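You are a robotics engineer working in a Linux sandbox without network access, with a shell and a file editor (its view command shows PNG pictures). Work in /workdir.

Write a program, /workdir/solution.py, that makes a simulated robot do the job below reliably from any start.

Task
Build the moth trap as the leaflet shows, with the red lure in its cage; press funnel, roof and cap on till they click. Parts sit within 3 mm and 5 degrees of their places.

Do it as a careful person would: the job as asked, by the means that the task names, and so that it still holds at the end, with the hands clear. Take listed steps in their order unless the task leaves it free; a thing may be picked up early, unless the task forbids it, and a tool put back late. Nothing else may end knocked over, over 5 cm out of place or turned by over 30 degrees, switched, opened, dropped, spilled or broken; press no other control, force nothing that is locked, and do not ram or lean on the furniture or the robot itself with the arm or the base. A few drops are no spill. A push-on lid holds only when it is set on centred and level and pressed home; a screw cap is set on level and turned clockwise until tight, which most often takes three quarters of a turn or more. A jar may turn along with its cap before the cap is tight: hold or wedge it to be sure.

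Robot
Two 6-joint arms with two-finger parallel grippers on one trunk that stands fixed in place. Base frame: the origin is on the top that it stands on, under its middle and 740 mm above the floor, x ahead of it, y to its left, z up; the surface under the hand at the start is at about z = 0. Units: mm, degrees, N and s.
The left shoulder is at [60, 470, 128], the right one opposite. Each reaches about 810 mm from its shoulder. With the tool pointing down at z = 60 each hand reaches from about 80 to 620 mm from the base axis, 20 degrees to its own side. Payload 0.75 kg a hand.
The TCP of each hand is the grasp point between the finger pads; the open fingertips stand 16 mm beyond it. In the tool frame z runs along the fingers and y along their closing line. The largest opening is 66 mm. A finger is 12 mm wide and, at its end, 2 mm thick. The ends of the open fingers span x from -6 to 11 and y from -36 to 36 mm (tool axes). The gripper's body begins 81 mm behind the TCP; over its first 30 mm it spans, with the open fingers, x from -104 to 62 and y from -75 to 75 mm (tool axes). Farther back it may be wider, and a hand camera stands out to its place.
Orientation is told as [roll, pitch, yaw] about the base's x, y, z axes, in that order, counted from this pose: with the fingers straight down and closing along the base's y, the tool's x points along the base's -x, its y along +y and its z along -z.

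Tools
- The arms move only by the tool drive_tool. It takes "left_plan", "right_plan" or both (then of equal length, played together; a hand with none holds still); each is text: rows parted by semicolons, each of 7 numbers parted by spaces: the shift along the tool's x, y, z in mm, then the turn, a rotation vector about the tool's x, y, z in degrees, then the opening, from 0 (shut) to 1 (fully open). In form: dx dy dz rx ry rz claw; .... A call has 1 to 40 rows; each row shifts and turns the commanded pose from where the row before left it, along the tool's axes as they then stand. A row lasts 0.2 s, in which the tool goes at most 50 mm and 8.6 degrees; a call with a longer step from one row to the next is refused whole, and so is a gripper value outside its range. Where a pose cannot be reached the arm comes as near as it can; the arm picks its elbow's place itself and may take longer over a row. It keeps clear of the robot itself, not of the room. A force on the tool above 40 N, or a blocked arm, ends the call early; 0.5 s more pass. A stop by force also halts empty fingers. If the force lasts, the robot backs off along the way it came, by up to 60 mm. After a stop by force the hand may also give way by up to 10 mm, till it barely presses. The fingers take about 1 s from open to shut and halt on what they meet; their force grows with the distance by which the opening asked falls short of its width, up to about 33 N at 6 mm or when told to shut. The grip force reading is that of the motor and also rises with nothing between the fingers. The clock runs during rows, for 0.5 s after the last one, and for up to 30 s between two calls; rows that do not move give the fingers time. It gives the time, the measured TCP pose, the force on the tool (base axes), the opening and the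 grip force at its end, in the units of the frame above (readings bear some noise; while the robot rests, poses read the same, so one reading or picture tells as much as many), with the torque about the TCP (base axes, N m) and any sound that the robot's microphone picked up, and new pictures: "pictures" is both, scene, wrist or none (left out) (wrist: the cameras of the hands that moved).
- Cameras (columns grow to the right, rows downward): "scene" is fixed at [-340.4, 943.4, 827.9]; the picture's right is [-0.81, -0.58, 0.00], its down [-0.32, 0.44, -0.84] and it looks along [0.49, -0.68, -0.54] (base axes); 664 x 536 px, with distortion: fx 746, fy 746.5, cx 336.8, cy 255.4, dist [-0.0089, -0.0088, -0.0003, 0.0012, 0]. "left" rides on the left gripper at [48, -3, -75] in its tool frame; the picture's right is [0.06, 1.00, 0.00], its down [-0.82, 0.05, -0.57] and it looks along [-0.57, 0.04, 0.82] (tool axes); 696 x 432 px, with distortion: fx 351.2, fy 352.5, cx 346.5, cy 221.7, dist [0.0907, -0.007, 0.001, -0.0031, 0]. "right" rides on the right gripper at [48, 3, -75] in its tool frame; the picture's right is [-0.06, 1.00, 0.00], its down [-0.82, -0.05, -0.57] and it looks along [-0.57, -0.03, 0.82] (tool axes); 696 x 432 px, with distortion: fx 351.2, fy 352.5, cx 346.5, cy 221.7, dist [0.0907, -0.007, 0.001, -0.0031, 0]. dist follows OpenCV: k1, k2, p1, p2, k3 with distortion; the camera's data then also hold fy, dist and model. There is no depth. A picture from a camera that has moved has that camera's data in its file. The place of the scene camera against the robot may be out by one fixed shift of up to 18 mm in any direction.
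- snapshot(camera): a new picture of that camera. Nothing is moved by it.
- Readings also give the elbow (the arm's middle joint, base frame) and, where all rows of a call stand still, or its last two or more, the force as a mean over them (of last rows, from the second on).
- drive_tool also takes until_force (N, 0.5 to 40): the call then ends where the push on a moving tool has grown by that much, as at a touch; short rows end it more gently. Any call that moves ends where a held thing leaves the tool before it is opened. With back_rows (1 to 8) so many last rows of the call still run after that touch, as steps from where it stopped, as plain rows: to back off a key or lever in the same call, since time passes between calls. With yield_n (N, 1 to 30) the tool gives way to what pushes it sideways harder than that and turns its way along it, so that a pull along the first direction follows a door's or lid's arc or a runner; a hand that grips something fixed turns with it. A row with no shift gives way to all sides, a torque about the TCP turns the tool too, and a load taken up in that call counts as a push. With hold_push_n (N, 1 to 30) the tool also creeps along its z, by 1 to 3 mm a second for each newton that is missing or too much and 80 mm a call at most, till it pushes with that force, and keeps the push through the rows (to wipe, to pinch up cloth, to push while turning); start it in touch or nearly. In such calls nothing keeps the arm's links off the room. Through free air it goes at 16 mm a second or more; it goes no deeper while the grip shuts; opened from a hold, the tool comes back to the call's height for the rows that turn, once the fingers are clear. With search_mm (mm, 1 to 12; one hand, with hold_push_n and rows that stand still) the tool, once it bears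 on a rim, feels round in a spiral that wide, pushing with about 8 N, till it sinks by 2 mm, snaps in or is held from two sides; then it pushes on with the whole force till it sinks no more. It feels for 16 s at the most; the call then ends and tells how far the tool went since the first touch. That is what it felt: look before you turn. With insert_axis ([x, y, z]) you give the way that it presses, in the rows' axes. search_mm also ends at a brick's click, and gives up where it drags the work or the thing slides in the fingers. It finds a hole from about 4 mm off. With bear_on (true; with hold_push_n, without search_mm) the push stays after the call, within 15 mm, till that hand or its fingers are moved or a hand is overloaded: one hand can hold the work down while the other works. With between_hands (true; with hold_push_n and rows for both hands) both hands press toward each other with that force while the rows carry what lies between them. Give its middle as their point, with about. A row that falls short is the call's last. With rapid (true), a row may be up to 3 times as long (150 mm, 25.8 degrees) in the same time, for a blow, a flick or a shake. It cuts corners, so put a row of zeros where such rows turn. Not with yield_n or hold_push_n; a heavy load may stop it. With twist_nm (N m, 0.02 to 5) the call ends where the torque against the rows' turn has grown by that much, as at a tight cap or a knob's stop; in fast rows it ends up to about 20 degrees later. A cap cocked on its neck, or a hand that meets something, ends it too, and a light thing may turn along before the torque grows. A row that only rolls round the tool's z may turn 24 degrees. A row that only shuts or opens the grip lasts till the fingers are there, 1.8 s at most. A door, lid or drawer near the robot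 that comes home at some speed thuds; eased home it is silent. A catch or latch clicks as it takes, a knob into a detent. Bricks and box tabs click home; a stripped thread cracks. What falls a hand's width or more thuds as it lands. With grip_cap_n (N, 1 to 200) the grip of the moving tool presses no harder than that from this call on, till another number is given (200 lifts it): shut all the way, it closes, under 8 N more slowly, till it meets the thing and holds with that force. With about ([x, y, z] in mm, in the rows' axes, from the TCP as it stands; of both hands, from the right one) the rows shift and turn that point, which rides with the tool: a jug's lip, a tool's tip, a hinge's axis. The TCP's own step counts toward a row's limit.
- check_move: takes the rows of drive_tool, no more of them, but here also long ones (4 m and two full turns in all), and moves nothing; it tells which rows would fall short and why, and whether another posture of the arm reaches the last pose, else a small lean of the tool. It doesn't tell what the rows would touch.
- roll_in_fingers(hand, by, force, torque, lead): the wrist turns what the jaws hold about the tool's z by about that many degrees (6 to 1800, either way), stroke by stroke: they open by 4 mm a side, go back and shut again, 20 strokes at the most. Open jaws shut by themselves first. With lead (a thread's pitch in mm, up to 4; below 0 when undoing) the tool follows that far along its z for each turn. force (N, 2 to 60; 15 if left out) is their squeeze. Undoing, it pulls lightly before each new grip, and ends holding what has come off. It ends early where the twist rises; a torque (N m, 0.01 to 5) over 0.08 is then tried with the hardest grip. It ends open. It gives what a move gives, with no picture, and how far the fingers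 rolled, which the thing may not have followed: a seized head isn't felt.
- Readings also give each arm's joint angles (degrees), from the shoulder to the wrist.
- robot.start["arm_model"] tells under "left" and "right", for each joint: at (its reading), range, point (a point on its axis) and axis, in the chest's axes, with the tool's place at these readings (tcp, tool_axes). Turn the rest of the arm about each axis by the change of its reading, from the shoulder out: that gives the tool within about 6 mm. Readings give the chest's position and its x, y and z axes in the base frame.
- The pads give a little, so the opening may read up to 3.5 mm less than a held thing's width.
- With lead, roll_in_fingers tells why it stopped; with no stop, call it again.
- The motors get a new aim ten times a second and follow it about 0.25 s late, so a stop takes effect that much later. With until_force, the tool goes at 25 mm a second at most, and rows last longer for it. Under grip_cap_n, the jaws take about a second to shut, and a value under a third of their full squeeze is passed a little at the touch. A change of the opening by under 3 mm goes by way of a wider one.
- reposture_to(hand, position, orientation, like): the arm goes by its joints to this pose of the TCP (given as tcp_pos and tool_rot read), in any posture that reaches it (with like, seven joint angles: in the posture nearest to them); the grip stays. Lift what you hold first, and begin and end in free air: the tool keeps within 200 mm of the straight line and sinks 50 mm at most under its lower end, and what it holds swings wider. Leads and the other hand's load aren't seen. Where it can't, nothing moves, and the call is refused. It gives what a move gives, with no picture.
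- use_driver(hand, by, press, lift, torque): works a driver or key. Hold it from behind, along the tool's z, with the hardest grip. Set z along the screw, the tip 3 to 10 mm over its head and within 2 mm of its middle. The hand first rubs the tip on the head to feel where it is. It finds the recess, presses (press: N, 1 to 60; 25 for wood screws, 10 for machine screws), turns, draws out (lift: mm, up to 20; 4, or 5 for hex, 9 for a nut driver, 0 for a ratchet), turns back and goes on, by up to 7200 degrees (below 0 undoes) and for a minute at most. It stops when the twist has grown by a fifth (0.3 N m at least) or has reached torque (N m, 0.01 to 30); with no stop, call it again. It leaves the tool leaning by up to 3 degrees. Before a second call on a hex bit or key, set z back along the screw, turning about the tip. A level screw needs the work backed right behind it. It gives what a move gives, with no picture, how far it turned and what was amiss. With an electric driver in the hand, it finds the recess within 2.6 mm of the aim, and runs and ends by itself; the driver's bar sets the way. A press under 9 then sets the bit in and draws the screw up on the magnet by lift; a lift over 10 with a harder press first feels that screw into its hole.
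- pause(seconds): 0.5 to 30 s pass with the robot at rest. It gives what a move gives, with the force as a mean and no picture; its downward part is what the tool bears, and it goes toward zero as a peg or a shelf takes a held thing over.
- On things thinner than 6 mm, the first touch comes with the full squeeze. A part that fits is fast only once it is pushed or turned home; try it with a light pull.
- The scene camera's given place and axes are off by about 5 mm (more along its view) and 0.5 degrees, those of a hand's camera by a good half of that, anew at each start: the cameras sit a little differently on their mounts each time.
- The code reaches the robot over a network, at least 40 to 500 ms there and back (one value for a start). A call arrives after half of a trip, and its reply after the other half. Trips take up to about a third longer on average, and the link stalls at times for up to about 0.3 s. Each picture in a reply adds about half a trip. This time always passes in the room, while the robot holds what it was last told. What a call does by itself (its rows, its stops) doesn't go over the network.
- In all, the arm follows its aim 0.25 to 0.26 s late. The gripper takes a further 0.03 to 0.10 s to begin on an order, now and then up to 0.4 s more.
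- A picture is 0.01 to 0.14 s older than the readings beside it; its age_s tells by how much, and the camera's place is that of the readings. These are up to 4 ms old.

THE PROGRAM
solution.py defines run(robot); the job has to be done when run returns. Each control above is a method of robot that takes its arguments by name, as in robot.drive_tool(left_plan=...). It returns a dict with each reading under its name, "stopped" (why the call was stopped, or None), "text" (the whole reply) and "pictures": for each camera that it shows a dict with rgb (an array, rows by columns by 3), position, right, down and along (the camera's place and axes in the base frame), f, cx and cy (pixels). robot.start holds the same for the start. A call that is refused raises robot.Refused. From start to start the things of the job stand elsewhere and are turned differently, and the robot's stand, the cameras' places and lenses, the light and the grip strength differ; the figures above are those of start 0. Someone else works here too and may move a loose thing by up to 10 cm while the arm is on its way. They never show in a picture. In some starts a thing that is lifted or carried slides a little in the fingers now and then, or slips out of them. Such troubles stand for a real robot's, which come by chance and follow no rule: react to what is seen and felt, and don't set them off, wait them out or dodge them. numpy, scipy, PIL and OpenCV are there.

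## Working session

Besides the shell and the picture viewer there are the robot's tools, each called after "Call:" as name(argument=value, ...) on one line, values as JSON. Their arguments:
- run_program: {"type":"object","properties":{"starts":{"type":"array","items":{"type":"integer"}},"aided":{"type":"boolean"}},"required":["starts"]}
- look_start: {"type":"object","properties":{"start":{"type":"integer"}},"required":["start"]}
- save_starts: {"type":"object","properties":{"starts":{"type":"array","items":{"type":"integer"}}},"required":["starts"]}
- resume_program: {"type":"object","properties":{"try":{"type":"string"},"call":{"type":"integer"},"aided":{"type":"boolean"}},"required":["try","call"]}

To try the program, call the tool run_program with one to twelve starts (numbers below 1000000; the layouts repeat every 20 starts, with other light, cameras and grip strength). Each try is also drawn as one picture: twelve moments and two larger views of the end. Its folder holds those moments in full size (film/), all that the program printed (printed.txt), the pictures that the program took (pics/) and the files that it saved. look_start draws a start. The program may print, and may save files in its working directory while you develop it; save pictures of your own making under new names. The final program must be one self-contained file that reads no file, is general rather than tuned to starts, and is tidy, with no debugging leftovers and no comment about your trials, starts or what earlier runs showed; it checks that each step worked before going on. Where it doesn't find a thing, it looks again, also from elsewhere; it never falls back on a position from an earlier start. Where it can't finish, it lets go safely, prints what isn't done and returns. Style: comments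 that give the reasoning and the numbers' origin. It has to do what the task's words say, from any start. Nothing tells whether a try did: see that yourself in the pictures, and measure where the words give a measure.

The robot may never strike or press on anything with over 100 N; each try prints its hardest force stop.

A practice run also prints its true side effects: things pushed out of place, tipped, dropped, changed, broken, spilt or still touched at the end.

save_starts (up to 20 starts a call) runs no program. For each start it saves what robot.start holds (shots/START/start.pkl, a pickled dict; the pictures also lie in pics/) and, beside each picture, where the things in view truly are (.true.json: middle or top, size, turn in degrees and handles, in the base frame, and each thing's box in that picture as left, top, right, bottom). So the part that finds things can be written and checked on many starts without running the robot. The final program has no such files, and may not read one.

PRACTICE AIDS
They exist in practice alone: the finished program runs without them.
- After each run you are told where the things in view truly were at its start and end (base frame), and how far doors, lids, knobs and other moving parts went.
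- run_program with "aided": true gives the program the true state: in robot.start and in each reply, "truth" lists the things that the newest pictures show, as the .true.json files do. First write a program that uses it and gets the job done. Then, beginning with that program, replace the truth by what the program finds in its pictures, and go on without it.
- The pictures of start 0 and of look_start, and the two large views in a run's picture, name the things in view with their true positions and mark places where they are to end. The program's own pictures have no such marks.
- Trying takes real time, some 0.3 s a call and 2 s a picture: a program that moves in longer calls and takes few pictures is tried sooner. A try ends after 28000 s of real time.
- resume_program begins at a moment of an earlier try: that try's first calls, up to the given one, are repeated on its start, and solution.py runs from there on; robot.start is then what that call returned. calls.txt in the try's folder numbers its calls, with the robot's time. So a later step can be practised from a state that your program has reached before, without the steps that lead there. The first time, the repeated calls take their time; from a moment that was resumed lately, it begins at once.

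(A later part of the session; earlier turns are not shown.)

```bash
cd /workdir; cat dev/src/d_arm.py dev/src/e_plan.py
```

```text
# ----------------------------------------------------------------------------
# Moving an arm
# ----------------------------------------------------------------------------

# Measured by turning the joints to and fro, and by pressing on the table: how many degrees friction
# keeps each joint behind its aim; how far it sags; and its stiffness in N m for a degree.
PLAY = np.array([0.12, 0.62, 0.5, 0.15, 0.2, 0.15])
SAG = np.array([0, 0.05, 0.3, 0, 0, 0])
STIFFNESS = np.array([5, 5.5, 5, 2, 2, 2])
SHOULDER_JOINT, WRIST_JOINTS = 1, slice(3, 6)
TOUCH = 7.0     # N; friction alone makes the upward force read up to 5
POISE = 5.0     # the height from which a part is aimed at its opening


class Trouble(Exception):
    """A step that did not work."""


class Missing(Trouble):
    """A part that a full search did not bring up."""


def other_side(side):
    return SIDES[1 - SIDES.index(side)]


def radial(side, point):
    return bearing(point - SHOULDER[side])


class Room:
    """What an arm must keep clear of: table, leaflet, mast, the other arm and the parts."""

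    def __init__(self, world, side, places=None, alone=False):
        self.side, self.leaflet = side, world.leaflet
        self.places = places if places is not None else {
            name: place for name, place in world.places().items() if world.chain(name)[-1] != side}
        other = other_side(side)
        # By check_move, an arm gives its own foot a berth that is some 30 mm wider.
        self.balls = np.vstack([MAST, *ARM_FEET.values(), [*SHOULDER[side], 98]])
        self.other = np.zeros((0, 4)) if alone else np.vstack(arm_balls(
            other, world.joints[other], world.place(other), world.gap[other]))

    def distance(self, balls, floor=0.0):
        """The least distance of the balls from anything, with the table counted at the height floor."""
        points = balls[:, :3]
        away = (cdist(points, self.balls[:, :3]) - self.balls[:, 3]).min(1)
        away = np.minimum(away, points[:, 2] - floor)
        if self.leaflet is not None:
            away = np.minimum(away, leaflet_distance(apply(inv(self.leaflet), points)) - LEAFLET_DOUBT)
        return min([(away - balls[:, 3]).min()] + [SHAPES[name].distance(moved(inv(place), balls))
                                                   for name, place in self.places.items()])

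    def in_sight(self, eye, target, spare):
        """Whether nothing stands between the two, up to spare mm from the target."""
        balls = rod(eye, target + spare * (eye - target) / norm(eye - target), 5)
        return self.distance(balls) > 0 and (cdist(balls[:, :3], self.other[:, :3]) > self.other[:, 3]).all()

    def clearance(self, tool, gap, load=None, floor=0.0):
        """The least distance of arm, hand and load (balls, tool frame) from anything."""
        joints = inverse(self.side, tool)
        if not within_range(joints, 2):
            return -np.inf
        links = [moved(tool, load)] if load is not None else []
        links += arm_balls(self.side, joints, tool, gap)
        balls = np.vstack(links)
        between_arms = cdist(balls[:, :3], self.other[:, :3]) - self.other[:, 3] - balls[:, 3:]
        # The upper arm starts in its own foot, so it is checked against the other arm only.
        return min(self.distance(np.vstack(links[:-1]), floor), between_arms.min(initial=np.inf))


def within_range(joints, spare):
    """With so many degrees to spare for the joints' errors: 4 to work there, 2 to pass through.

    Elbow and wrist must keep well off their straight postures, at 11 and 0 degrees.
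    """
    return joints is not None and bool((abs(joints - JOINT_RANGE.mean(0)) < np.ptp(JOINT_RANGE, axis=0) / 2 - spare).all()
                                       and joints[2] > 17 + 4 * spare and joints[4] > 3 * spare)


def line(start, end, stride=20.0):
    """Poses along the straight way, without the start."""
    step = between(start, end)
    count = int(max(norm(step[:3]), 4 * norm(step[3:])) / stride) + 1
    return [nudged(start, step * (i + 1) / count) for i in range(count)]


def swing(side, start, end):
    """Poses along the way on which all joints turn evenly, without the start."""
    first, last = inverse(side, start), inverse(side, end)
    count = int(max(abs(last - first) * [2.5, 2.5, 1.5, 1, 1, 1]) / 6) + 1
    return [forward(side, joints)[2] for joints in np.linspace(first, last, count + 1)[1:]]


def climb(side, tool, clearance):
    """Poses from this one up to 440 mm. Where straight up is tight or out of reach, a stride also
    goes in, out or aside, or leans the hand outward, which draws the wrist in."""
    path = [tool]
    while path[-1][2, 3] < 440:
        out = outward(radial(side, path[-1][:3, 3]))
        across, best, best_worth = np.cross(UP, out), None, -np.inf
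        for penalty, (ahead, aside, lean) in enumerate(((0, 0, 0), (0, 0, 5), (-15, 0, 0), (-15, 0, 5), (0, 15, 0),
                                                       (0, -15, 0), (15, 0, 0), (-35, 0, 0))):
            if best_worth >= 28 - penalty:
                break
            tool = nudged(path[-1], np.r_[20 * UP + ahead * out + aside * across, -lean * across])
            worth = min(clearance(tool), 28) - penalty
            if worth > best_worth:
                best, best_worth = tool, worth
        if best is None:
            break
        path.append(best)
    return path


class Arm:
    def __init__(self, robot, world, side):
        self.robot, self.world, self.side = robot, world, side
        self.claw, self.reply, self.heard, self.view = 1.0, {}, "", None
        self.handle = None          # the part by which it holds its load
        self.watches = None         # the part in the other hand that it has come to look at
        self.aim, self.sag = world.read[side], SAG.copy()   # the aim is the commanded pose

    @property
    def tool(self):
        return self.world.place(self.side)

    @property
    def gap(self):
        return self.world.gap[self.side]

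    @property
    def held(self):
        return next((name for name, parent in self.world.parent.items() if parent == self.side), None)

    @property
    def slipped(self):
        """The thinnest hold, the pot's rim, keeps the fingers 4 mm apart."""
        return self.held is not None and self.gap < 1.5

    def load(self):
        """What the hand carries, as points in the tool frame."""
        points = [apply(inv(self.tool) @ self.world.place(name), SHAPES[name].hull)
                  for name in self.world.stack(self.side)]
        return np.pad(np.vstack(points), [(0, 0), (0, 1)]) if points else None

    @property
    def angles(self):
        """Worked back from the tool's pose, which reads finer than the joints."""
        return inverse(self.side, self.world.read[self.side])

    @property
    def push(self):
        """How hard the tool is pushed up."""
        return self.reply[self.side + "_ft_force"][2]

    def play(self, aims):
        """Commands these poses, one a row, with the grip as it is set."""
        for first in range(0, len(aims), 40):
            batch = [self.aim, *aims[first:first + 40]]
            steps = [inv(before) @ after for before, after in zip(batch, batch[1:])]
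            plan = "; ".join(" ".join(f"{v:.3f}" for v in [*step[:3, 3], *rotvec(step[:3, :3]), self.claw])
                             for step in steps)
            self.reply = self.robot.drive_tool(**{self.side + "_plan": plan})
            self.world.note(self.reply)
            self.heard += self.reply.get("heard") or ""
            halted = self.reply["stopped"] or "out of reach" in self.reply["text"] and "out of reach"
            self.aim = self.world.read[self.side] if halted else batch[-1]
            if self.slipped:
                raise Trouble(f"the {self.held} slipped out of the fingers")
            if halted:
                raise Trouble(f"the {self.side} arm was stopped ({halted})")

    def set_claw(self, opening):
        self.claw = opening / OPENING
        self.play([self.aim] * 3)

    def turn_joints(self, targets, lead=None):
        """Takes the joints through these angles, each with its aim ahead by its play.

        A joint that is not to turn is held by its friction: it is aimed where it stands if its play
        is wide, else it keeps its aim. A further lead, for a push, sets all aims anew.
        Returns by how much the turned joints missed.
        """
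        at, turned, aims = self.angles, np.zeros(6, bool), [self.aim]
        aim = np.where((PLAY > 0.3) | (lead is not None), at - self.sag, inverse(self.side, self.aim))
        for angles in targets:
            turns = abs(angles - at) > 0.05
            aim = np.where(turns, angles - self.sag + np.sign(angles - at) * PLAY, aim)
            at, turned = np.where(turns, angles, at), turned | turns
            aims += line(aims[-1], forward(self.side, aim if lead is None else aim + lead)[2], 33)
        self.play(aims[1:] + aims[-1:])
        return turned * (self.angles - at)

    def turn_freely(self, targets):
        """The same in free air, where a miss teaches the sag. Up to 0.3 degrees of it is chance."""
        miss = self.turn_joints(targets)
        if self.push < TOUCH:
            self.sag += np.sign(miss) * np.maximum(np.minimum(abs(miss) / 2, 0.2), abs(miss) - 0.5)

    def way(self, path, stride):
        """Joint angles through these true poses, at most stride mm apart."""
        angles = [inverse(self.side, self.world.reading_for(self.side, tool))
                  for start, end in zip([self.tool, *path], path) for tool in line(start, end, stride)]
        if any(row is None for row in angles):
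            raise Trouble(f"the {self.side} arm can't reach that far")
        return angles

    def move(self, *path):
        self.watches = None
        self.turn_freely(self.way(path, 22 if self.held else 30))

    def rise(self, height):
        """Straight up, as far as it reaches. No height just takes the push off, so that no joint creeps."""
        while height > 0 and not within_range(inverse(self.side, raised(self.tool, height)), 3):
            height -= 5
        self.turn_joints(self.way([raised(self.tool, max(height, 0))], 12), lead=0)

    def settle(self, goal, tolerance):
        """Straight to a pose near by, and again while it is off. Tells whether it got near."""
        for _ in range(4):
            self.turn_freely(self.way([goal], 8))
            off = between(self.tool, goal)
            if max(norm(off[:2]), abs(off[2]) / 1.5, norm(off[3:])) < tolerance or self.push > TOUCH + 2:
                break
        print("   settle", _, off, self.push)  # DEV
        return norm(off[:3]) < tolerance + 3

    def levers(self, points):
        """How these points of the tool move for a degree of each joint: point, direction, joint."""
        angles = self.angles
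        return slopes(lambda step: apply(forward(self.side, angles + step)[2], points), 6)

    def take_aim(self, goal, points, tolerance):
        """From just above a pose, trims the wrist till a dip will bring the tool's points onto it.

        Each joint sticks and then slips by some 0.3 degrees. That is 2.5 mm for the long links but
        only 1 mm for the wrist, so a few tries with the wrist alone land within half of that.
        """
        for attempt in range(14):
            error, levers = apply(goal, points) - apply(self.tool, points), self.levers(points)
            # The dip's arc will take up the height and so shift the points a little.
            arc = levers[:, :2, SHOULDER_JOINT] / levers[:, 2:, SHOULDER_JOINT].mean()
            miss = error[:, :2] - arc * error[:, 2].mean()
            if np.linalg.norm(miss, axis=1).max() < tolerance * (1 + attempt / 12):
                break
            if error[:, 2].max() > -1.5 or abs(miss).max() > 4:
                self.settle(raised(goal, POISE), 2)
                continue
            effect = (levers[:, :2] - arc[..., None] * levers[:, 2].mean(0))[..., WRIST_JOINTS].reshape(-1, 3)
            angles = self.angles
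            angles[WRIST_JOINTS] += np.linalg.solve(effect.T @ effect + 0.3 * np.eye(3), effect.T @ miss.ravel())
            self.turn_freely([angles])
        print("   aim", attempt, np.linalg.norm(miss, axis=1).max().round(2), error[:, 2].mean().round(1))  # DEV

    def dip(self, height):
        """Down to that height by the shoulder alone, whose jerks are nearly upright and so do no harm."""
        angles, lever = self.angles, self.levers(np.zeros((1, 3)))[0, 2, SHOULDER_JOINT]
        step = np.eye(6)[SHOULDER_JOINT] * min(height - self.tool[2, 3], 0) / lever
        self.turn_joints([angles + step / 2, angles + step])

    def press(self, goal, point, force):
        """Toward the goal, bearing straight down with this much more force at a point of the tool."""
        torques = -force * self.levers(point[None])[0, 2] * np.degrees(1e-3)
        self.turn_joints(self.way([goal], 4), lead=torques / STIFFNESS)

    def ways(self, goal, clearance):
        """Paths to try, the short ones first: up, across and down, and then also drawn in on top."""
        if inverse(self.side, goal) is None or inverse(self.side, self.tool) is None:
            return
        yield swing(self.side, self.tool, goal)
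        climbs = [climb(self.side, end, clearance) for end in (self.tool, goal)]
        for pull, height in grid([0, 100, 200], [120, 200, 280, 360, 440]):
            up, down = ([tool for i, tool in enumerate(poses) if not i or tool[2, 3] < height + 10]
                        for poses in climbs)
            first, last = (pose(-pull * outward(radial(self.side, poses[-1][:3, 3]))) @ poses[-1]
                           for poses in (up, down))
            if clearance(first) > -np.inf and clearance(last) > -np.inf:
                yield (up[1:] + line(up[-1], first) + swing(self.side, first, last) + line(last, down[-1])
                       + down[-2::-1])

    def route(self, goal):
        """A clear way to the goal, or None."""
        room, load = Room(self.world, self.side), self.load()

        def clearance(tool):
            return room.clearance(tool, max(self.gap, self.claw * OPENING), load)

        ends = [(end[:3, 3], clearance(end)) for end in (self.tool, goal)]
        best, best_score = None, -10
        for path in self.ways(goal, clearance):
            score = np.inf
            for tool in path:
                # 25 mm covers the arm's lag and cut corners; near the ends less has to do.
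                wanted = min(25, *[0.8 * max(free, 0) + 0.1 * norm(tool[:3, 3] - at) for at, free in ends
                                   if free > -np.inf])
                score = min(score, clearance(tool) - wanted)
                if score <= best_score:
                    break
            else:
                best, best_score = path, score
                if score >= 0:
                    break
        return best

    def travel(self, goal):
        path = self.route(goal)
        if path is None:
            raise Trouble(f"the {self.side} arm finds no clear way")
        self.move(*path)

    def look(self):
        """Takes a picture and returns the verdicts on it."""
        self.view = self.world.see(self.side, self.robot.snapshot(camera=self.side)["pictures"][self.side])
        return self.view.verdicts

    def looking_at(self, target, distance, heading, slope):
        """The tool pose whose camera sees the target below the fingertips, so far away and down."""
        # The camera's picture is free of the fingers from 3 to 27 degrees off the tool's axis.
        tool = tool_pose([0, 0, 0], heading, 90 - slope - 19)
        sight = rot(heading * UP) @ rot(slope * Y_AXIS) @ X_AXIS
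        eye = (tool @ self.world.given_mount[self.side])[:3, 3]
        return pose(target - distance * sight - eye, tool[:3, :3])

    def viewpoints(self, target, spare, distances, slopes_down, turns):
        """Free poses with a clear view of the target: for each turn off the arm's line, the best."""
        room = Room(self.world, self.side)
        for turn in turns:
            for slope, distance in grid(slopes_down, distances):
                tool = self.looking_at(target, distance, radial(self.side, target) + turn, slope)
                eye = (tool @ self.world.given_mount[self.side])[:3, 3]
                if (within_range(inverse(self.side, tool), 4) and room.clearance(tool, OPENING) > 22
                        and room.in_sight(eye, target, spare)):
                    yield tool
                    break

    def look_from(self, tool):
        """The verdicts on a picture from there; none if there is no way."""
        path = self.route(tool)
        if path is None:
            return {}
        self.move(*path)
        return self.look()


# ----------------------------------------------------------------------------
# How the parts are held and where they go
# ----------------------------------------------------------------------------

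# The spot that the pads pinch: its distance from the part's axis, its height and the part's width there;
# and how far the fingertips reach past it. The pot is taken by its rim, the funnel by a post, the roof
# by its boss and the cage by its collar.
Hold = namedtuple("Hold", "radius height width depth")
HOLDS = {"pot": Hold(63, 98, 4.4, 10), "funnel": Hold(POST_CIRCLE, 58, 12, 10), "roof": Hold(0, 26.5, 42, 5),
         "cage": Hold(0, 41, 31, 11), "lure": Hold(0, 18, 13, 5), "cap": Hold(0, 17, 42, 9)}

# In the leaflet's order: what a part sits on and how high; how far above that it enters its tight fit;
# and how far above that it is let go, as the fingers can't follow. Parts that click go all the way.
Seat = namedtuple("Seat", "base height entry release")
SEATS = {"funnel": Seat("pot", 97, 8, 0), "roof": Seat("funnel", 78, 9.5, 0),
         "cage": Seat("roof", 0, 40, 16), "lure": Seat("cage", 2, 51, 46), "cap": Seat("roof", 32, 10, 0)}
HOVER = 30.0        # the height over a part or its entry from which the hand comes straight down
RELEASE = 14.0      # by how much the fingers open to let go

Grasp = namedtuple("Grasp", "cost side tool opening")


def awkwardness(side, tool):
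    """Zero for a hand that leans away from its shoulder by 20 degrees, which suits both the table
    and the top of the trap; it grows with a turned wrist and a stretched elbow."""
    joints = inverse(side, tool)
    if not within_range(joints, 4):
        return np.inf
    easy = tool_pose(tool[:3, 3], radial(side, tool[:3, 3]), 20)
    turn = rotvec(easy[:3, :3].T @ tool[:3, :3])
    return norm(turn * [1 / 15, 1 / 12, 1 / 40]) + max(50 - joints[2], 0) / 10


def tightness(clearance, least, ample):
    return np.inf if clearance < least else 4 * max(ample - clearance, 0) / (ample - least)


def grips(name, place):
    """Tool poses that hold the part. The gripper's body clears the table at leans of -40 to 50 degrees."""
    hold, lying = HOLDS[name], 45 < tilt(place) < 135
    pad = TIP - hold.depth * UP
    turns = bearing(place[:3, 2]) + np.array([0, 180]) if lying else np.arange(0, 360, 15)
    for turn, lean in grid(turns, np.arange(-10 if tilt(place) < 45 else -40, 51, 10)):
        tool = tool_pose([0, 0, 0], turn, lean)
        if tilt(place) < 45:
            tool = pose(turn=place[:3, :3]) @ tool
        # Rim and posts are pinched from inside and outside, so that the pads bear the overhang.
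        for angle in (turn + 90, turn - 90) if hold.radius else (0,):
            if name == "funnel":
                if abs(wrap(angle - 45, 90)) > 30:
                    continue
                angle -= wrap(angle - 45, 90)
            tool[:3, 3] = apply(place, hold.radius * outward(angle) + hold.height * UP) - tool[:3, :3] @ pad
            lowest = (apply(tool, FINGER[:, :3])[:, 2] - FINGER[:, 3]).min()
            yield raised(tool, max(1 - lowest, 0))


def best_grasp(world, name, places, afterward):
    """The best way to take a part, or None; afterward(side, tool) is the cost of what follows."""
    def repeats(side, tool):    # a grasp is needed again only if it has failed, so others gain on it
        return sum(norm(between(earlier, tool)) < 20 for earlier in world.grasps[side])

    options = sorted(((awkwardness(side, tool) + 2 * repeats(side, tool), side, tool)
                      for tool in grips(name, places[name]) for side in SIDES), key=lambda option: option[0])
    rest = {other: place for other, place in places.items() if other != name}
    rooms = {side: Room(world, side, rest, alone=True) for side in SIDES}
    best, later = Grasp(20, None, None, 0), {}
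    for cost, side, tool in options:
        if cost > best.cost:
            break
        # Grasps that differ only by a turn about the part's axis lead on alike, but for the roof.
        held = inv(tool) @ places[name]
        kind = (side, *np.round(held[:3, 2:].ravel(), 1), round(held[1, 0], 2) * (name == "roof"))
        for opening in sorted({OPENING, min(HOLDS[name].width + 18, OPENING)}, reverse=True):
            total = cost + (opening < OPENING) + later.get(kind, 0)
            free = np.inf
            for height in (0, HOVER, 2 * HOVER):
                if total + tightness(free, 3, 18) < best.cost:
                    # The table's height is known best: 3 mm over it do as well as 18 from the rest.
                    free = min(free, rooms[side].clearance(raised(tool, height), opening, floor=-15))
            total += tightness(free, 3, 18)
            if total < best.cost and SHAPES[name].distance(moved(inv(held), hand_balls(opening))) > 0.5:
                if kind not in later:
                    later[kind] = afterward(side, tool)
                    total += later[kind]
                if total < best.cost:
                    best = Grasp(total, side, tool, opening)
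    return best if best.side else None


def best_turn_at(room, name, goal, held, heights, four_ways=False):
    """Cost and turn about the goal's axis with which the hand best brings a part there.

    held is the part's pose in the tool frame; the hand must be free at both heights over the goal.
    """
    options = []
    # One of the free turns lays the fingers' closing line along the goal's y, which is level.
    for turn in range(0, 360, 90) if four_ways else np.arange(90, 450, 15) - bearing(held[1, :3]):
        tools = [raised(goal @ pose(turn=rot(turn * UP)), height) @ inv(held) for height in heights]
        options.append((max(awkwardness(room.side, tool) for tool in tools), turn, tools))
    best, width = (np.inf, None), HOLDS[name].width
    for cost, turn, (low, high) in sorted(options, key=lambda option: option[0]):
        if cost >= best[0]:
            break
        cost += tightness(room.clearance(high, width), 5, 15) + tightness(
            min(room.clearance(low, gap, floor=-2) for gap in (width, width + RELEASE)), 0.5, 3)
        if cost < best[0]:
            best = cost, turn
    return best


def seating(world, side, name, places, held):
    """Cost and turn for putting a held part in its seat. The roof fits in four turns only."""
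    seat = SEATS[name]
    room = Room(world, side, {other: place for other, place in places.items() if other != name}, alone=True)
    return best_turn_at(room, name, places[seat.base] @ pose(seat.height * UP), held,
                        (seat.release, seat.entry + HOVER), name == "roof")


def plan_fitting(world, name, places):
    """The best grasp with which a part can go straight into its seat, or None."""
    return best_grasp(world, name, places, lambda side, tool: seating(
        world, side, name, places, inv(tool) @ places[name])[0])


def cost_of_rest(world, names, places):
    """Of fitting these parts one after the other, with the trap growing where it stands."""
    places, total = dict(places), 0
    for name in names:
        grasp = plan_fitting(world, name, places)
        if grasp is None:
            return np.inf
        total += grasp.cost
        places[name] = places[SEATS[name].base] @ pose(SEATS[name].height * UP)
    return total


def elbow_room(world, spot, radius, places):
    """How far a disc on the table stands from the other things."""
    room = Room(world, SIDES[0], {}, alone=True)
    fixed = room.distance(np.array([[*spot, 0, radius]]), floor=-np.inf)
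    return min([fixed] + [norm(apply(place, SHAPES[name].middle)[:2] - spot) - radius - SHAPES[name].radius
                          for name, place in places.items()])
```

```bash
cd /workdir; cat dev/src/f_job.py
```

```text
# ----------------------------------------------------------------------------
# The job
# ----------------------------------------------------------------------------

def mirrored(side, position, heading, lean):
    """A tool pose that is given for the left arm, for either."""
    return tool_pose(np.multiply(position, [1, -SENSE[side], 1]), -SENSE[side] * heading, lean)


class Job:
    def __init__(self, robot):
        self.robot, self.world = robot, World(robot.start)
        self.arms = {side: Arm(robot, self.world, side) for side in SIDES}
        self.to_fit = list(SEATS)

    def other(self, arm):
        return self.arms[other_side(arm.side)]

    # ---- looking ----

    def park(self, *arms):
        """High up on the arm's own side, with its camera on the middle of the table."""
        for first in arms or self.arms.values():
            for arm in (first, self.other(first), first):   # the other one may have to make way
                rest = mirrored(arm.side, [190, 330, 340], -55, 20)
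                arm.claw = float(not arm.held)
                path = [] if norm(between(arm.tool, rest)) < 25 else arm.route(rest)
                if path:
                    arm.move(*path)
                if arm is first and path is not None:
                    break

    def overview(self):
        return self.world.see("scene", self.robot.snapshot(camera="scene")["pictures"]["scene"])

    def survey(self):
        """Looks the table over from above the leaflet's height, which also calibrates the arms."""
        for camera in ("scene", *SIDES):
            self.world.see(camera, self.robot.start["pictures"][camera])
        for arm in self.arms.values():
            room = Room(self.world, arm.side)
            arm.move(*[tool for tool in climb(arm.side, arm.tool, lambda tool: room.clearance(tool, OPENING))
                       if tool[2, 3] < 350])
        views = []
        for arm in (self.arms["right"], self.arms["left"]):
            for position, heading, lean in (([300, 200, 340], -50, 15), ([170, 200, 340], -110, 0),
                                            ([200, 200, 340], 10, 25), ([190, 330, 340], -55, 20)):
                arm.travel(mirrored(arm.side, position, heading, lean))
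                arm.look()
                views.append(arm.view)
        self.world.leaflet = find_leaflet([*views, self.overview()], self.world.places())

    def known(self, name):
        return name in self.world.parent and self.world.chain(name)[-1] not in self.world.lost

    def free_arms(self, spot):
        """The nearer first."""
        return sorted((arm for arm in self.arms.values() if not arm.held),
                      key=lambda arm: norm(spot - SHOULDER[arm.side]))

    def find(self, name):
        """Unless the part's place is known, looks for it: first where it was, then everywhere."""
        if self.known(name):
            return
        near = self.world.place(name)[:3, 3] * [1, 1, 0] if name in self.world.parent else 250 * X_AXIS
        self.park()
        self.overview()
        table = grid(range(-100, 621, 60), range(-540, 541, 60), [20])
        for turn in (0, -50, 50):       # each round looks from another side
            spots = table[np.linalg.norm(table - near, axis=1).argsort()]
            while len(spots) and not self.known(name):
                spot, spots, arm = spots[0], spots[1:], self.free_arms(spots[0])[0]
                self.park(self.other(arm))
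                tool = next(arm.viewpoints(spot, 40, [380, 440, 320], [70, 55, 85],
                                           turn + np.array([0, 35, -35, 80, -80])), None)
                if tool is not None and arm.look_from(tool) and len(spots):
                    spots = spots[~in_view(arm.view, spots, self.world.places(name))]
        if not self.known(name):
            raise Missing(f"the {name} is nowhere to be seen")

    def inspect(self, name):
        """Looks at a part from near by till it is seen to stand still."""
        shape = SHAPES[name]
        for turn in (0, 35, -35, 70, -70):
            self.find(name)
            target = apply(self.world.place(name), shape.middle)
            for arm in self.free_arms(target):
                tool = next(arm.viewpoints(target, shape.radius + shape.height / 2,
                                           [240, 300, 360], [60, 75, 45], [turn]), None)
                if tool is not None:
                    verdict = arm.look_from(tool).get(name)
                    if verdict == "seen" or verdict == "moved" and arm.look().get(name) == "seen":
                        return
                    if turn:
                        self.world.lost.add(self.world.chain(name)[-1])
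                    break
        raise Trouble(f"there is no good view of the {name}")

    # ---- taking and putting down ----

    def carrier(self, name):
        """What comes along when this part is lifted: the whole trap if it is fitted, else itself."""
        return name if name in self.to_fit else "pot"

    def take(self, name, plan):
        """Grips a part as plan() advises and lifts it. Returns the arm, or None if there is no plan."""
        world, width, root = self.world, HOLDS[name].width, self.carrier(name)
        for attempt in range(4):
            self.find(name)
            if attempt or tilt(world.place(name)) > 45:
                self.inspect(name)
            grasp = plan()
            print("   plan", name, grasp and (round(grasp.cost, 1), grasp.side, round(tilt(grasp.tool @ pose(turn=FINGERS_DOWN))), round(tilt(world.place(name))), grasp.opening))  # DEV
            if grasp is None:
                return None
            world.grasps[grasp.side].append(grasp.tool)
            arm = self.arms[grasp.side]
            self.park(self.other(arm))
            if self.reach_for(arm, name, grasp):
                arm.rise(0)
                arm.set_claw(0)
                # The pads give by up to 3.5 mm; the pot's rim is only 4 mm thick.
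                if max(width - 5, 1.5) < arm.gap < width + 4:
                    world.put(root, arm.side, inv(arm.tool) @ world.place(root), spread_of(1.5, 4, 3))
                    arm.handle, arm.heard = name, ""
                    arm.rise(HOVER)
                    arm.look()
                    return arm
                print(f"The fingers missed the {name}.")
                arm.set_claw(grasp.opening)
            arm.rise(grasp.tool[2, 3] + 2 * HOVER - arm.tool[2, 3])
            arm.claw = 1.0
        raise Trouble(f"the {name} could not be gripped")

    def reach_for(self, arm, name, grasp):
        """Brings the open fingers round a part, looking on the way whether it is still there."""
        hold = inv(self.world.place(name)) @ grasp.tool

        def goal(height=0):
            return raised(self.world.place(name) @ hold, height)

        arm.claw = 1.0
        arm.travel(goal(2 * HOVER))
        self.world.loosen(self.carrier(name), spread_of(1.5, 1, 1))
        first = arm.look().get(name)    # from up here a hand that leans far looks over the part
        if first not in ("seen", "hidden") or norm(between(goal(), grasp.tool)) > 10:
            return False
        arm.claw = grasp.opening / OPENING
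        arm.settle(goal(HOVER), 2)
        second = arm.look().get(name)
        if second != "seen" and (first, second) != ("seen", "there") or norm(between(goal(), grasp.tool)) > 10:
            return False
        if not arm.settle(goal(3), 2) or arm.look().get(name) in ("moved", "gone"):
            return False
        near = arm.settle(goal(), 1.2)
        if near and name == "roof" and arm.push < TOUCH:
            arm.dip(goal(-3)[2, 3])     # its boss is low, so the fingertips go on till they touch
        print("   grip", near, between(goal(), arm.tool), arm.push)  # DEV
        return near

    def let_go(self, arm, parent, relative, spread):
        """Takes the push off, opens the fingers a little and draws the hand up."""
        arm.rise(0)
        self.world.put(arm.held, parent, relative, spread)
        width = arm.gap
        for _ in range(3):
            arm.set_claw(min(width + RELEASE, OPENING))
            if arm.gap > width + RELEASE / 2:
                break
            # The fingertips are caught in an opening, as in the cage's mouth, and would lift it.
            arm.set_claw(max(width - 4, 0))
            arm.rise(6)
        arm.rise(2 * HOVER)
        arm.set_claw(OPENING)

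    def put_down(self, arm, stands):
        """Sets what the hand holds on the table, in the first of these poses that it can reach."""
        world, root = self.world, arm.held
        self.measure_held(arm, arm.handle)
        room = Room(world, arm.side, alone=True)
        for stand in stands:
            cost, turn = best_turn_at(room, arm.handle, stand, world.relative(root), (0, HOVER))
            if cost < 15:
                break
        else:
            raise Trouble(f"there is no place to put the {root} down")

        def goal(height):
            return raised(stand @ pose(turn=rot(turn * UP)) @ inv(world.relative(root)), height)

        arm.travel(goal(HOVER))
        world.loosen(root, spread_of(1.5, 2, 2))
        arm.look()
        arm.settle(goal(POISE), 2)
        for depth in (3, 6, 9, 12):     # till the table stops it
            arm.dip(goal(-depth)[2, 3])
            if arm.push > TOUCH or arm.tool[2, 3] > goal(5 - depth)[2, 3]:
                break
        print("   put", depth, between(goal(0), arm.tool), arm.push)  # DEV
        self.let_go(arm, None, SHAPES[root].settled(world.place(root)), spread_of(4, 1, 4))
        arm.look()

    def measure_held(self, arm, name):
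        """How the part hangs in the fingers, seen by the other hand if this one can't tell."""
        other, target = self.other(arm), apply(self.world.place(name), SHAPES[name].middle)
        if arm.look().get(name) not in MEASURED:
            for tool in islice(other.viewpoints(target, SHAPES[name].radius + 40, [280, 340, 420, 520],
                                                [35, 50], [0, 30, -30]), 2):
                if other.look_from(tool).get(name) in MEASURED:
                    break
        self.park(other)

    def stands(self, root, side):
        """Poses on free spots of the table, the best first: upright, and on its side if it has toppled."""
        world, shape = self.world, SHAPES[root]
        place, joined = world.place(root), world.stack(root)
        others = {name: at for name, at in world.places().items() if name not in joined}
        radius = SHAPES["roof" if root == "pot" else root].radius
        turns = [rot(bearing(place[:3, 0]) * UP)] * (tilt(place) < 135)
        if tilt(place) > 45:
            turns += [rot(turn * UP) @ rot(shape.rest_tilts[1] * Y_AXIS) for turn in range(0, 360, 45)]
        # The trap belongs between the arms; loose parts on the given side of it, well away.
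        favourite, ample = ([270, 0], 70) if root == "pot" else ([260, -200 * SENSE[side]], 110)
        rated, spots = [], []
        for spot in grid(np.arange(120, 461, 20), np.arange(-340, 341, 20)):
            room = elbow_room(world, spot, radius, others)
            if room > 12:
                rated.append((norm((spot - favourite) * [0.5, 1]) - 2 * min(room, ample), spot))
        for _, spot in sorted(rated, key=lambda item: item[0]):
            if all(norm(spot - other) > 45 for other in spots):
                spots.append(spot)
                yield from (shape.grounded(turn, spot) for turn in turns)

    def rearrange(self, root, to_fit, gain=0):
        """Carries a loose part, or the trap, to where these parts are easier to fit by at least gain.

        Tells whether it did.
        """
        world = self.world
        joined, places = world.stack(root), world.places()
        now, options = cost_of_rest(world, to_fit, places), []
        if now < gain + 2:
            return False
        stands = self.stands(root, self.free_arms(places[root][:3, 3])[0].side)
        for stand in islice(stands, 4 if tilt(places[root]) < 45 else 18):
            after = {part: stand @ inv(places[root]) @ places[part] for part in joined}
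            options.append((cost_of_rest(world, to_fit, {**places, **after}), stand))
        # The trap is carried by its topmost part that is fast.
        handle = [part for part in SHAPES if part == root
                  or part in joined and part not in (*SMALL, *self.to_fit)][-1]
        for cost, stand in sorted(options, key=lambda option: option[0]):
            if cost >= now - gain:
                break

            def plan():
                places = world.places()
                rest = {part: place for part, place in places.items() if part not in joined}
                return best_grasp(world, handle, places, lambda side, tool: best_turn_at(
                    Room(world, side, rest, alone=True), handle, stand, inv(tool) @ places[root], (0, HOVER))[0])

            print("   rearrange", handle, round(now, 1), round(cost, 1), stand[:3, 3], stand[:3, 2])  # DEV
            arm = self.take(handle, plan)
            if arm:
                self.put_down(arm, chain([stand], self.stands(root, arm.side)))
                return True
        return False

    # ---- fitting ----

    def sight(self, arm, name, slack):
        """Looks with both hands till it is sure where the held part is against its seat.

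        Since the last look, part and trap may have shifted by about slack.
        """
        world, seat, other = self.world, SEATS[name], self.other(arm)
        world.loosen(name, spread_of(slack, slack, slack))
        world.loosen("pot", spread_of(slack, slack, slack))
        trap = world.place("pot")
        looks = [arm.look(), other.look()] if other.watches == name else [arm.look()]
        target = apply(world.place(seat.base), (seat.height + seat.entry + 10) * UP)
        views = other.viewpoints(target, 90, [230, 270, 320, 400, 500], [33, 22, 45], [35, -35, 0, 60, -60, 18, -18])
        for tool in chain(islice(views, 4), [None]):
            sure = len(looks) > 1 and world.shows(looks[-1], "pot") and world.doubt(name, seat.base) < 0.6
            if sure or "pot" in world.lost or norm(between(trap, world.place("pot"))[:3]) > 15:
                break
            if tool is None:
                looks.append(self.overview().verdicts)
            else:
                looks.append(other.look_from(tool))
                other.watches = name
        if not any(world.shows(verdicts, "pot") for verdicts in looks):
            world.lost.add("pot")
        print("   doubt", round(world.doubt(name, seat.base), 2), between(ORIGIN, world.relative(name)))  # DEV
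        return "pot" not in world.lost and world.doubt(name, seat.base) < 1.5

    def line_up(self, arm, name):
        """Holds the part over its seat. Returns the seat's pose on its base, and the hand's goal."""
        world, seat = self.world, SEATS[name]
        for _ in range(4):
            self.find("pot")
            turn = seating(world, arm.side, name, world.places(), world.relative(name))[1]
            if turn is None:
                raise Trouble(f"the {name} can't be brought to its seat as it is held")
            home = pose(seat.height * UP, rot(turn * UP))

            def goal(height=0):
                return raised(world.place(seat.base) @ home @ inv(world.relative(name)), height)

            before = goal()
            if norm(between(arm.tool, goal(seat.entry + HOVER))) > 25:
                self.park(self.other(arm))
            arm.travel(goal(seat.entry + HOVER))
            if self.sight(arm, name, 1.5) and norm(between(before, goal())) < 15:
                return home, goal
            print("   again", between(before, goal()))  # DEV
        raise Trouble(f"the {name} could not be lined up with its seat")

    def enter(self, arm, name, goal):
        """Dips the part into its opening. Where it meets the rim, it looks again and tries beside that."""
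        seat = SEATS[name]
        for offset in np.vstack([np.zeros((2, 3)), ring(1.1, 0, 5)[[0, 2, 4, 1, 3]]]):
            before = goal()
            arm.settle(goal(seat.entry + POISE), 2)
            if not self.sight(arm, name, 0.6) or norm(between(before, goal())) > 8:
                return False
            feet = apply(self.world.relative(name), POSTS if name == "roof" else np.zeros((1, 3)))
            arm.take_aim(pose(offset) @ goal(seat.entry), feet, 0.45)
            rim = goal(seat.entry)[2, 3]
            for depth in (5.5, 7.5, 9.5, 11.5):
                arm.dip(rim - depth)
                print("   dip", depth, round(rim - arm.tool[2, 3], 1), between(goal(), arm.tool)[:2], arm.push, arm.heard)  # DEV
                if arm.tool[2, 3] < rim - 3:     # well beyond the error of the rim's height
                    return True
                if arm.push > 2 * TOUCH:
                    break
            arm.rise(rim + POISE - arm.tool[2, 3])
        return False

    def drive_home(self, arm, name, goal):
        """Lowers the part to where it is let go, or presses till it clicks. Tells whether that worked."""
        seat = SEATS[name]
        if seat.release:
            if arm.tool[2, 3] > goal(seat.release + 2)[2, 3]:
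                arm.press(goal(seat.release), np.zeros(3), 0)
            return True
        # The clicks take 5 to 15 N, and the robot stops at 40.
        for force in (0, 5, 10, 15, 20, 25):
            if "snap" in arm.heard or arm.tool[2, 3] < goal(-4)[2, 3] or arm.push > 28:
                break
            arm.press(goal(), self.world.relative(name)[:3, 3], force)
            print("   press", force, between(goal(), arm.tool), arm.reply[arm.side + "_ft_force"], arm.heard)  # DEV
        return "snap" in arm.heard

    def insert(self, arm, name):
        """Puts the held part into its seat and lets go. Returns the seat's pose on its base."""
        seat = SEATS[name]
        for _ in range(3):
            home, goal = self.line_up(arm, name)
            arm.heard = ""
            if self.enter(arm, name, goal) and self.drive_home(arm, name, goal):
                self.let_go(arm, seat.base, home, spread_of(2, 2, 2))
                self.world.loosen("pot", spread_of(2, 1, 2))
                return home
            print(f"The {name} did not go in.")
            arm.rise(goal(seat.entry + HOVER)[2, 3] - arm.tool[2, 3])
        raise Trouble(f"the {name} does not go into its seat")

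    def lure_shows(self, arm):
        """Whether red shows down in the cage; None if no hand gets a view into it."""
        shows = None
        for watcher in (arm, self.other(arm)):
            mouth = self.world.place("cage") @ pose(SHAPES["cage"].height * UP)
            # The lure shows from up to 28 degrees off the cage's axis.
            for tool in islice(watcher.viewpoints(mouth[:3, 3], 15, [125, 170], [84, 76, 95, 104],
                                                  [0, 50, -50, 100, -100, 155, -155]), 2):
                self.park(self.other(watcher))
                if watcher.look_from(tool):
                    bore = np.vstack([ring(radius, SHAPES["cage"].height, 4 * radius) for radius in range(1, 10)])
                    seen = watcher.view.evidence(watcher.view.project(apply(self.world.place("cage"), bore)), RED, 50)
                    print("   red", round((seen == RED).mean(), 2), round((seen >= 0).mean(), 2))  # DEV
                    if (seen == RED).mean() > 0.08:
                        return True
                    shows = False
        return shows

    def sits(self, arm, name, home):
        """True once a picture shows the part in its seat, False if several speak against it, else None."""
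        world, other, against = self.world, self.other(arm), 0
        top = apply(world.place(name), SHAPES[name].height * UP)
        views = islice(other.viewpoints(top, 90, [230, 300], [45, 33], [0, 35, -35]), 3)
        for verdicts in chain(map(Arm.look, (other, arm)), map(other.look_from, views)):
            off = between(home, world.relative(name))
            print("   seated", verdicts.get(name), off)  # DEV
            # The task's own limits; a part can't be lower than its seat, whatever a picture says.
            if verdicts.get(name) in MEASURED and max(norm(off[:2]), off[2]) < 3 and norm(off[3:5]) < 5:
                return True
            against += verdicts.get(name) in (*MEASURED, "gone")
            world.loosen(name, spread_of(2, 2, 2))
        return False if against > 1 else None

    def check(self, arm, name, home, guided):
        """Whether a part that has left the fingers is fitted.

        guided tells that the hand took it into its opening and, if it clicks, through its click.
        That is proof enough unless the pictures speak against it.
        """
        world, seat = self.world, SEATS[name]
        shows = self.lure_shows(arm) if name == "lure" else self.sits(arm, name, home)
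        fitted = guided and shows is not False or shows and seat.release > 0
        if fitted:
            world.put(name, seat.base, home, spread_of(0.2, 0.1, 0.2))
            self.to_fit.remove(name)
        elif name == "lure" or not shows and self.other(arm).look().get(name) not in MEASURED:
            self.lose(name)
        return fitted

    def fit(self, name):
        world = self.world
        self.find("pot")
        for _ in range(3):
            arm = self.take(name, lambda: plan_fitting(world, name, world.places()))
            if arm:
                break
            # No hand can bring it straight to its seat: it, the trap or a neighbour has to move.
            movable = sorted(["pot", *self.to_fit], key=lambda part: norm((world.place(part) - world.place(name))[:2, 3]))
            if not any(self.rearrange(part, [name]) for part in movable):
                break
        if not arm:
            raise Trouble(f"there is no way to bring the {name} to its seat")
        home = self.insert(arm, name)
        if not self.check(arm, name, home, True):
            raise Trouble(f"the {name} is not in its seat")

    def lose(self, name):
        """Until it is seen again, the part is taken to lie on the table below its last place."""
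        self.world.put(name, None, SHAPES[name].settled(self.world.place(name)), spread_of(20, 1, 20))
        self.world.lost.add(name)

    def after_slip(self, arm):
        """A part that slips out over its seat may stay on the trap, or even fall into place."""
        world, name, home = self.world, arm.held, None
        if name == self.to_fit[0]:
            seat = SEATS[name]
            over = inv(world.place(seat.base)) @ world.place(name)
            if norm(over[:2, 3]) < 30:
                home = pose(seat.height * UP, rot(bearing(over[:3, 0]) * UP))
                world.put(name, seat.base, home, spread_of(6, 5, 5))
        if home is None:
            self.lose(name)
        arm.set_claw(OPENING)
        arm.rise(HOVER)
        if home is None:
            arm.look()
        else:
            self.check(arm, name, home, "snap" in arm.heard)

    def recover(self):
        """Empties the hands after a step that failed."""
        for arm in self.arms.values():
            if arm.slipped:
                self.after_slip(arm)
            elif arm.held:
                self.put_down(arm, self.stands(arm.held, arm.side))
        self.park()

    def abandon(self):
        """Where a load can't be taken to a free spot, it is lowered onto whatever is under it."""
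        for arm in self.arms.values():
            while arm.held and arm.push < TOUCH and arm.tool[2, 3] > 15:
                arm.press(raised(arm.tool, -8), np.zeros(3), 0)
            if arm.held:
                self.let_go(arm, None, self.world.place(arm.held), spread_of(20, 1, 20))
        self.park()

    def assemble(self):
        if self.world.leaflet is None:
            self.survey()
        self.recover()
        for name in SHAPES:
            self.find(name)
        if len(self.to_fit) == len(SEATS):
            self.rearrange("pot", self.to_fit, gain=4)
        while self.to_fit:
            print("STEP", self.to_fit[0])  # DEV
            self.fit(self.to_fit[0])
        self.park()

    def tries(self, step, count):
        """Repeats a step that meets trouble. Tells whether it got through."""
        for _ in range(count):
            try:
                step()
                return True
            except (Trouble, self.robot.Refused) as trouble:
                print(f"Trouble: {trouble}.")
                if isinstance(trouble, Missing):
                    break
        return False

    def build(self):
        if self.tries(self.assemble, 10):
            print("The trap is built.")
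            return
        self.tries(self.recover, 3)
        self.tries(self.abandon, 2)
        print("Not fitted:", ", ".join(self.to_fit) or "nothing")


def run(robot):
    Job(robot).build()
```

```bash
cd /workdir; cat dev/t35.py; cat dev/xdev.py; cat dev/xdrop.py; cat dev/ed.py
```

```text
from show import *
import time
def askew(view,name,others,floors,count=4,verbose=False):
    shape=SHAPES[name];out=[]
    spread=pivoted(spread_of(20,15,15),-shape.middle)
    for floor in floors:
        rests=[raised(shape.grounded(rot(turn*UP)@rot(lean*Y_AXIS)),floor) for lean,turn in [(0,0),*grid([25,50,80],range(0,360,30))]]
        for place in likely_places(view,name,rests,count):
            for coarse in (3,2,1):
                place,marks=best_turn(view,name,place)
                fit=fit_edges(view,name,place,others,spread,coarse)
                if fit is None: break
                place=fit.pose
            else: out.append((fit.support,fit.share,marks,Match(view,name,place,others).judge(),place))
    return sorted(out,key=lambda o:-o[0])
if __name__=='__main__':
    run=rundir(sys.argv[1]);name=sys.argv[2]
    for i in eval(sys.argv[3]):
        w,d,pic=load(run,i);view=w.open_view(d['camera'],pic);c=np.array(d['truth'][name]['centre']);u=view.project(c)
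        if not((u>0)&(u<view.size)).all() or (view.colours==SHAPES[name].colour).sum()<1500: continue
        others={o:p for o,p in w.places(name).items() if o not in w.lost};t=time.time()
        R=askew(view,name,others,[0,100])
        print(i,d['camera'][0],round(view.depth(c)),f'{time.time()-t:.1f}s',*[f"[{s} sh{sh:.2f} m{m:.1f} {np.round(j,2)} e{norm(apply(p,SHAPES[name].middle)-c):.0f} t{tilt(p):.0f}@{bearing(p[:3,2]):.0f}]" for s,sh,m,j,p in R[:2]])


import sys; sys.path.insert(0,'/workdir/dev')
from rec import Rec
_run=run
def run(robot):
    import traceback
    robot=Rec(robot,globals())
    try: _run(robot)
    except Exception as e:
        print('  '+traceback.format_exc().replace('\n','\n  '));robot.short.insert(0,'CRASH '+repr(e)[:100])
    finally: robot.finish()


# practice only: lets every part fall once on its way to the trap, to exercise the recovery
import sys; sys.path.insert(0,'/workdir/dev')
from rec import Rec
_run=run
DROP={'funnel','roof','cage','lure','cap'}
_play=Arm.play
def play(self,aims):
    if self.held in DROP and len(aims)>9 and self.claw==0:
        name=self.held;DROP.discard(name)
        k=int(RNG.uniform(.35,1)*min(len(aims),38))
        batch=[self.aim,*aims[:k+1]];steps=[inv(a)@b for a,b in zip(batch,batch[1:])]
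        op=min((self.gap+16)/66,1)
        plan="; ".join(" ".join(f"{v:.3f}" for v in [*s[:3,3],*rotvec(s[:3,:3]),0 if i<k-2 else op]) for i,s in enumerate(steps))
        self.reply=self.robot.drive_tool(**{self.side+'_plan':plan});self.world.note(self.reply);self.aim=self.world.read[self.side]
        print('DROP',name,k,len(aims),self.tool[:3,3].round(),'pot',self.world.place('pot')[:2,3].round())
        _play(self,[self.aim]*3)
        if self.gap>1.5: _play(self,[self.aim]*4)
        print('DROP failed');return _play(self,aims[k:])
    _play(self,aims)
Arm.play=play
def run(robot):
    import traceback
    global RNG
    RNG=np.random.default_rng(int(abs(robot.start['left_tcp_pos'][0])*10)+int(robot.start['pictures']['scene']['rgb'].sum()))
    robot=Rec(robot,globals())
    try: _run(robot)
    except Exception as e:
        print('  '+traceback.format_exc().replace('\n','\n  '));robot.short.insert(0,'CRASH '+repr(e)[:100])
    finally:
        robot.short=[t for t in robot.short if 'slipped' not in t and 'DROP' not in t and ' None thud' not in t][-3:];robot.finish()
def sub(f,a,b,n=1):
    f='/workdir/dev/src/'+{'a':'a_base','b':'b_view','c':'c_world','d':'d_arm','e':'e_plan','f':'f_job'}[f]+'.py'
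    s=open(f).read(); assert s.count(a)>=1,(f,a); open(f,'w').write(s.replace(a,b) if n==0 else s.replace(a,b,n))
```

```bash
cd /workdir; cat > dev/head.txt <<'EOF'
"""Builds the moth trap: funnel onto the pot, roof onto the funnel's posts, cage into the roof,
red lure into the cage, cap onto the roof. That is the leaflet's order.

The arms' readings are off by millimetres and degrees, so nothing rests on them alone:
  - Every picture is matched against models of the parts. One filter turns these matches into the
    poses of the parts and the errors of arms and cameras (View, World).
  - Grasps and ways are planned from those poses, clear of everything else (Room, best_grasp).
  - One hand fits a part while the other looks on from the side. Each step is checked: a grip by
    the gap between the fingers, a press by its click, a seat by a picture (Job).
  - A part that has moved, slipped or fallen is looked for and taken again.
"""

EOF
cat > dev/final.sh <<'EOF'
#!/bin/sh
# the clean, self-contained program
cd /workdir; cat dev/head.txt dev/src/*.py | grep -v '# DEV' > solution.py; python -m py_compile solution.py && wc -l solution.py
EOF
sh dev/final.sh; grep -n "DEV\|/workdir\|open(" solution.py; awk 'length>120' solution.py | wc -l; python -m pyflakes solution.py 2>/dev/null | head
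```

```text
2069 solution.py
2
```

Call:
run_program(starts=[1000,1001])

```text
start 1000: the program ran to its end; ended at 504 s after 233 calls; force stops 0; side effects: none; picture: runs/036_start1000/film.png
truly, at the start (base frame, mm): trap pot middle [210.0, 71.0, 53.0], turned -122.0 degrees; lure cage middle [157.0, 288.0, 27.0], turned 98.0 degrees; moth lure middle [345.0, 164.0, 11.0], turned 8.0 degrees; trap funnel middle [290.0, 325.0, 44.0], turned 136.0 degrees; trap roof middle [273.0, -186.0, 20.0], turned 178.0 degrees; trap cap middle [348.0, 66.0, 13.0], turned -53.0 degrees; trap leaflet middle [559.0, 236.0, 133.0], turned -89.0 degrees
truly, at the end (base frame, mm): trap pot middle [157.0, -18.0, 53.0], turned -134.0 degrees; trap funnel middle [157.0, -18.0, 141.0], turned 78.0 degrees; trap roof middle [157.0, -18.0, 195.0], turned 168.0 degrees; trap cap middle [157.0, -18.0, 220.0], turned -78.0 degrees
The trap is built.

start 1001: the program ran to its end; ended at 554 s after 274 calls; force stops 0; side effects: none; picture: runs/036_start1001/film.png
truly, at the start (base frame, mm): trap pot middle [518.0, -6.0, 53.0], turned -81.0 degrees; lure cage middle [225.0, 157.0, 27.0], turned -89.0 degrees; moth lure middle [323.0, 185.0, 11.0], turned -119.0 degrees; trap funnel middle [272.0, 343.0, 44.0], turned -162.0 degrees; trap roof middle [306.0, -197.0, 20.0], turned 3.0 degrees; trap cap middle [389.0, 133.0, 13.0], turned -95.0 degrees; trap leaflet middle [618.0, 420.0, 133.0], turned -90.0 degrees
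truly, at the end (base frame, mm): trap pot middle [227.0, -6.0, 53.0], turned -50.0 degrees; trap funnel middle [227.0, -6.0, 141.0], turned 165.0 degrees; trap roof middle [227.0, -6.0, 195.0], turned -15.0 degrees; trap cap middle [227.0, -6.0, 220.0], turned -132.0 degrees
The trap is built.
```

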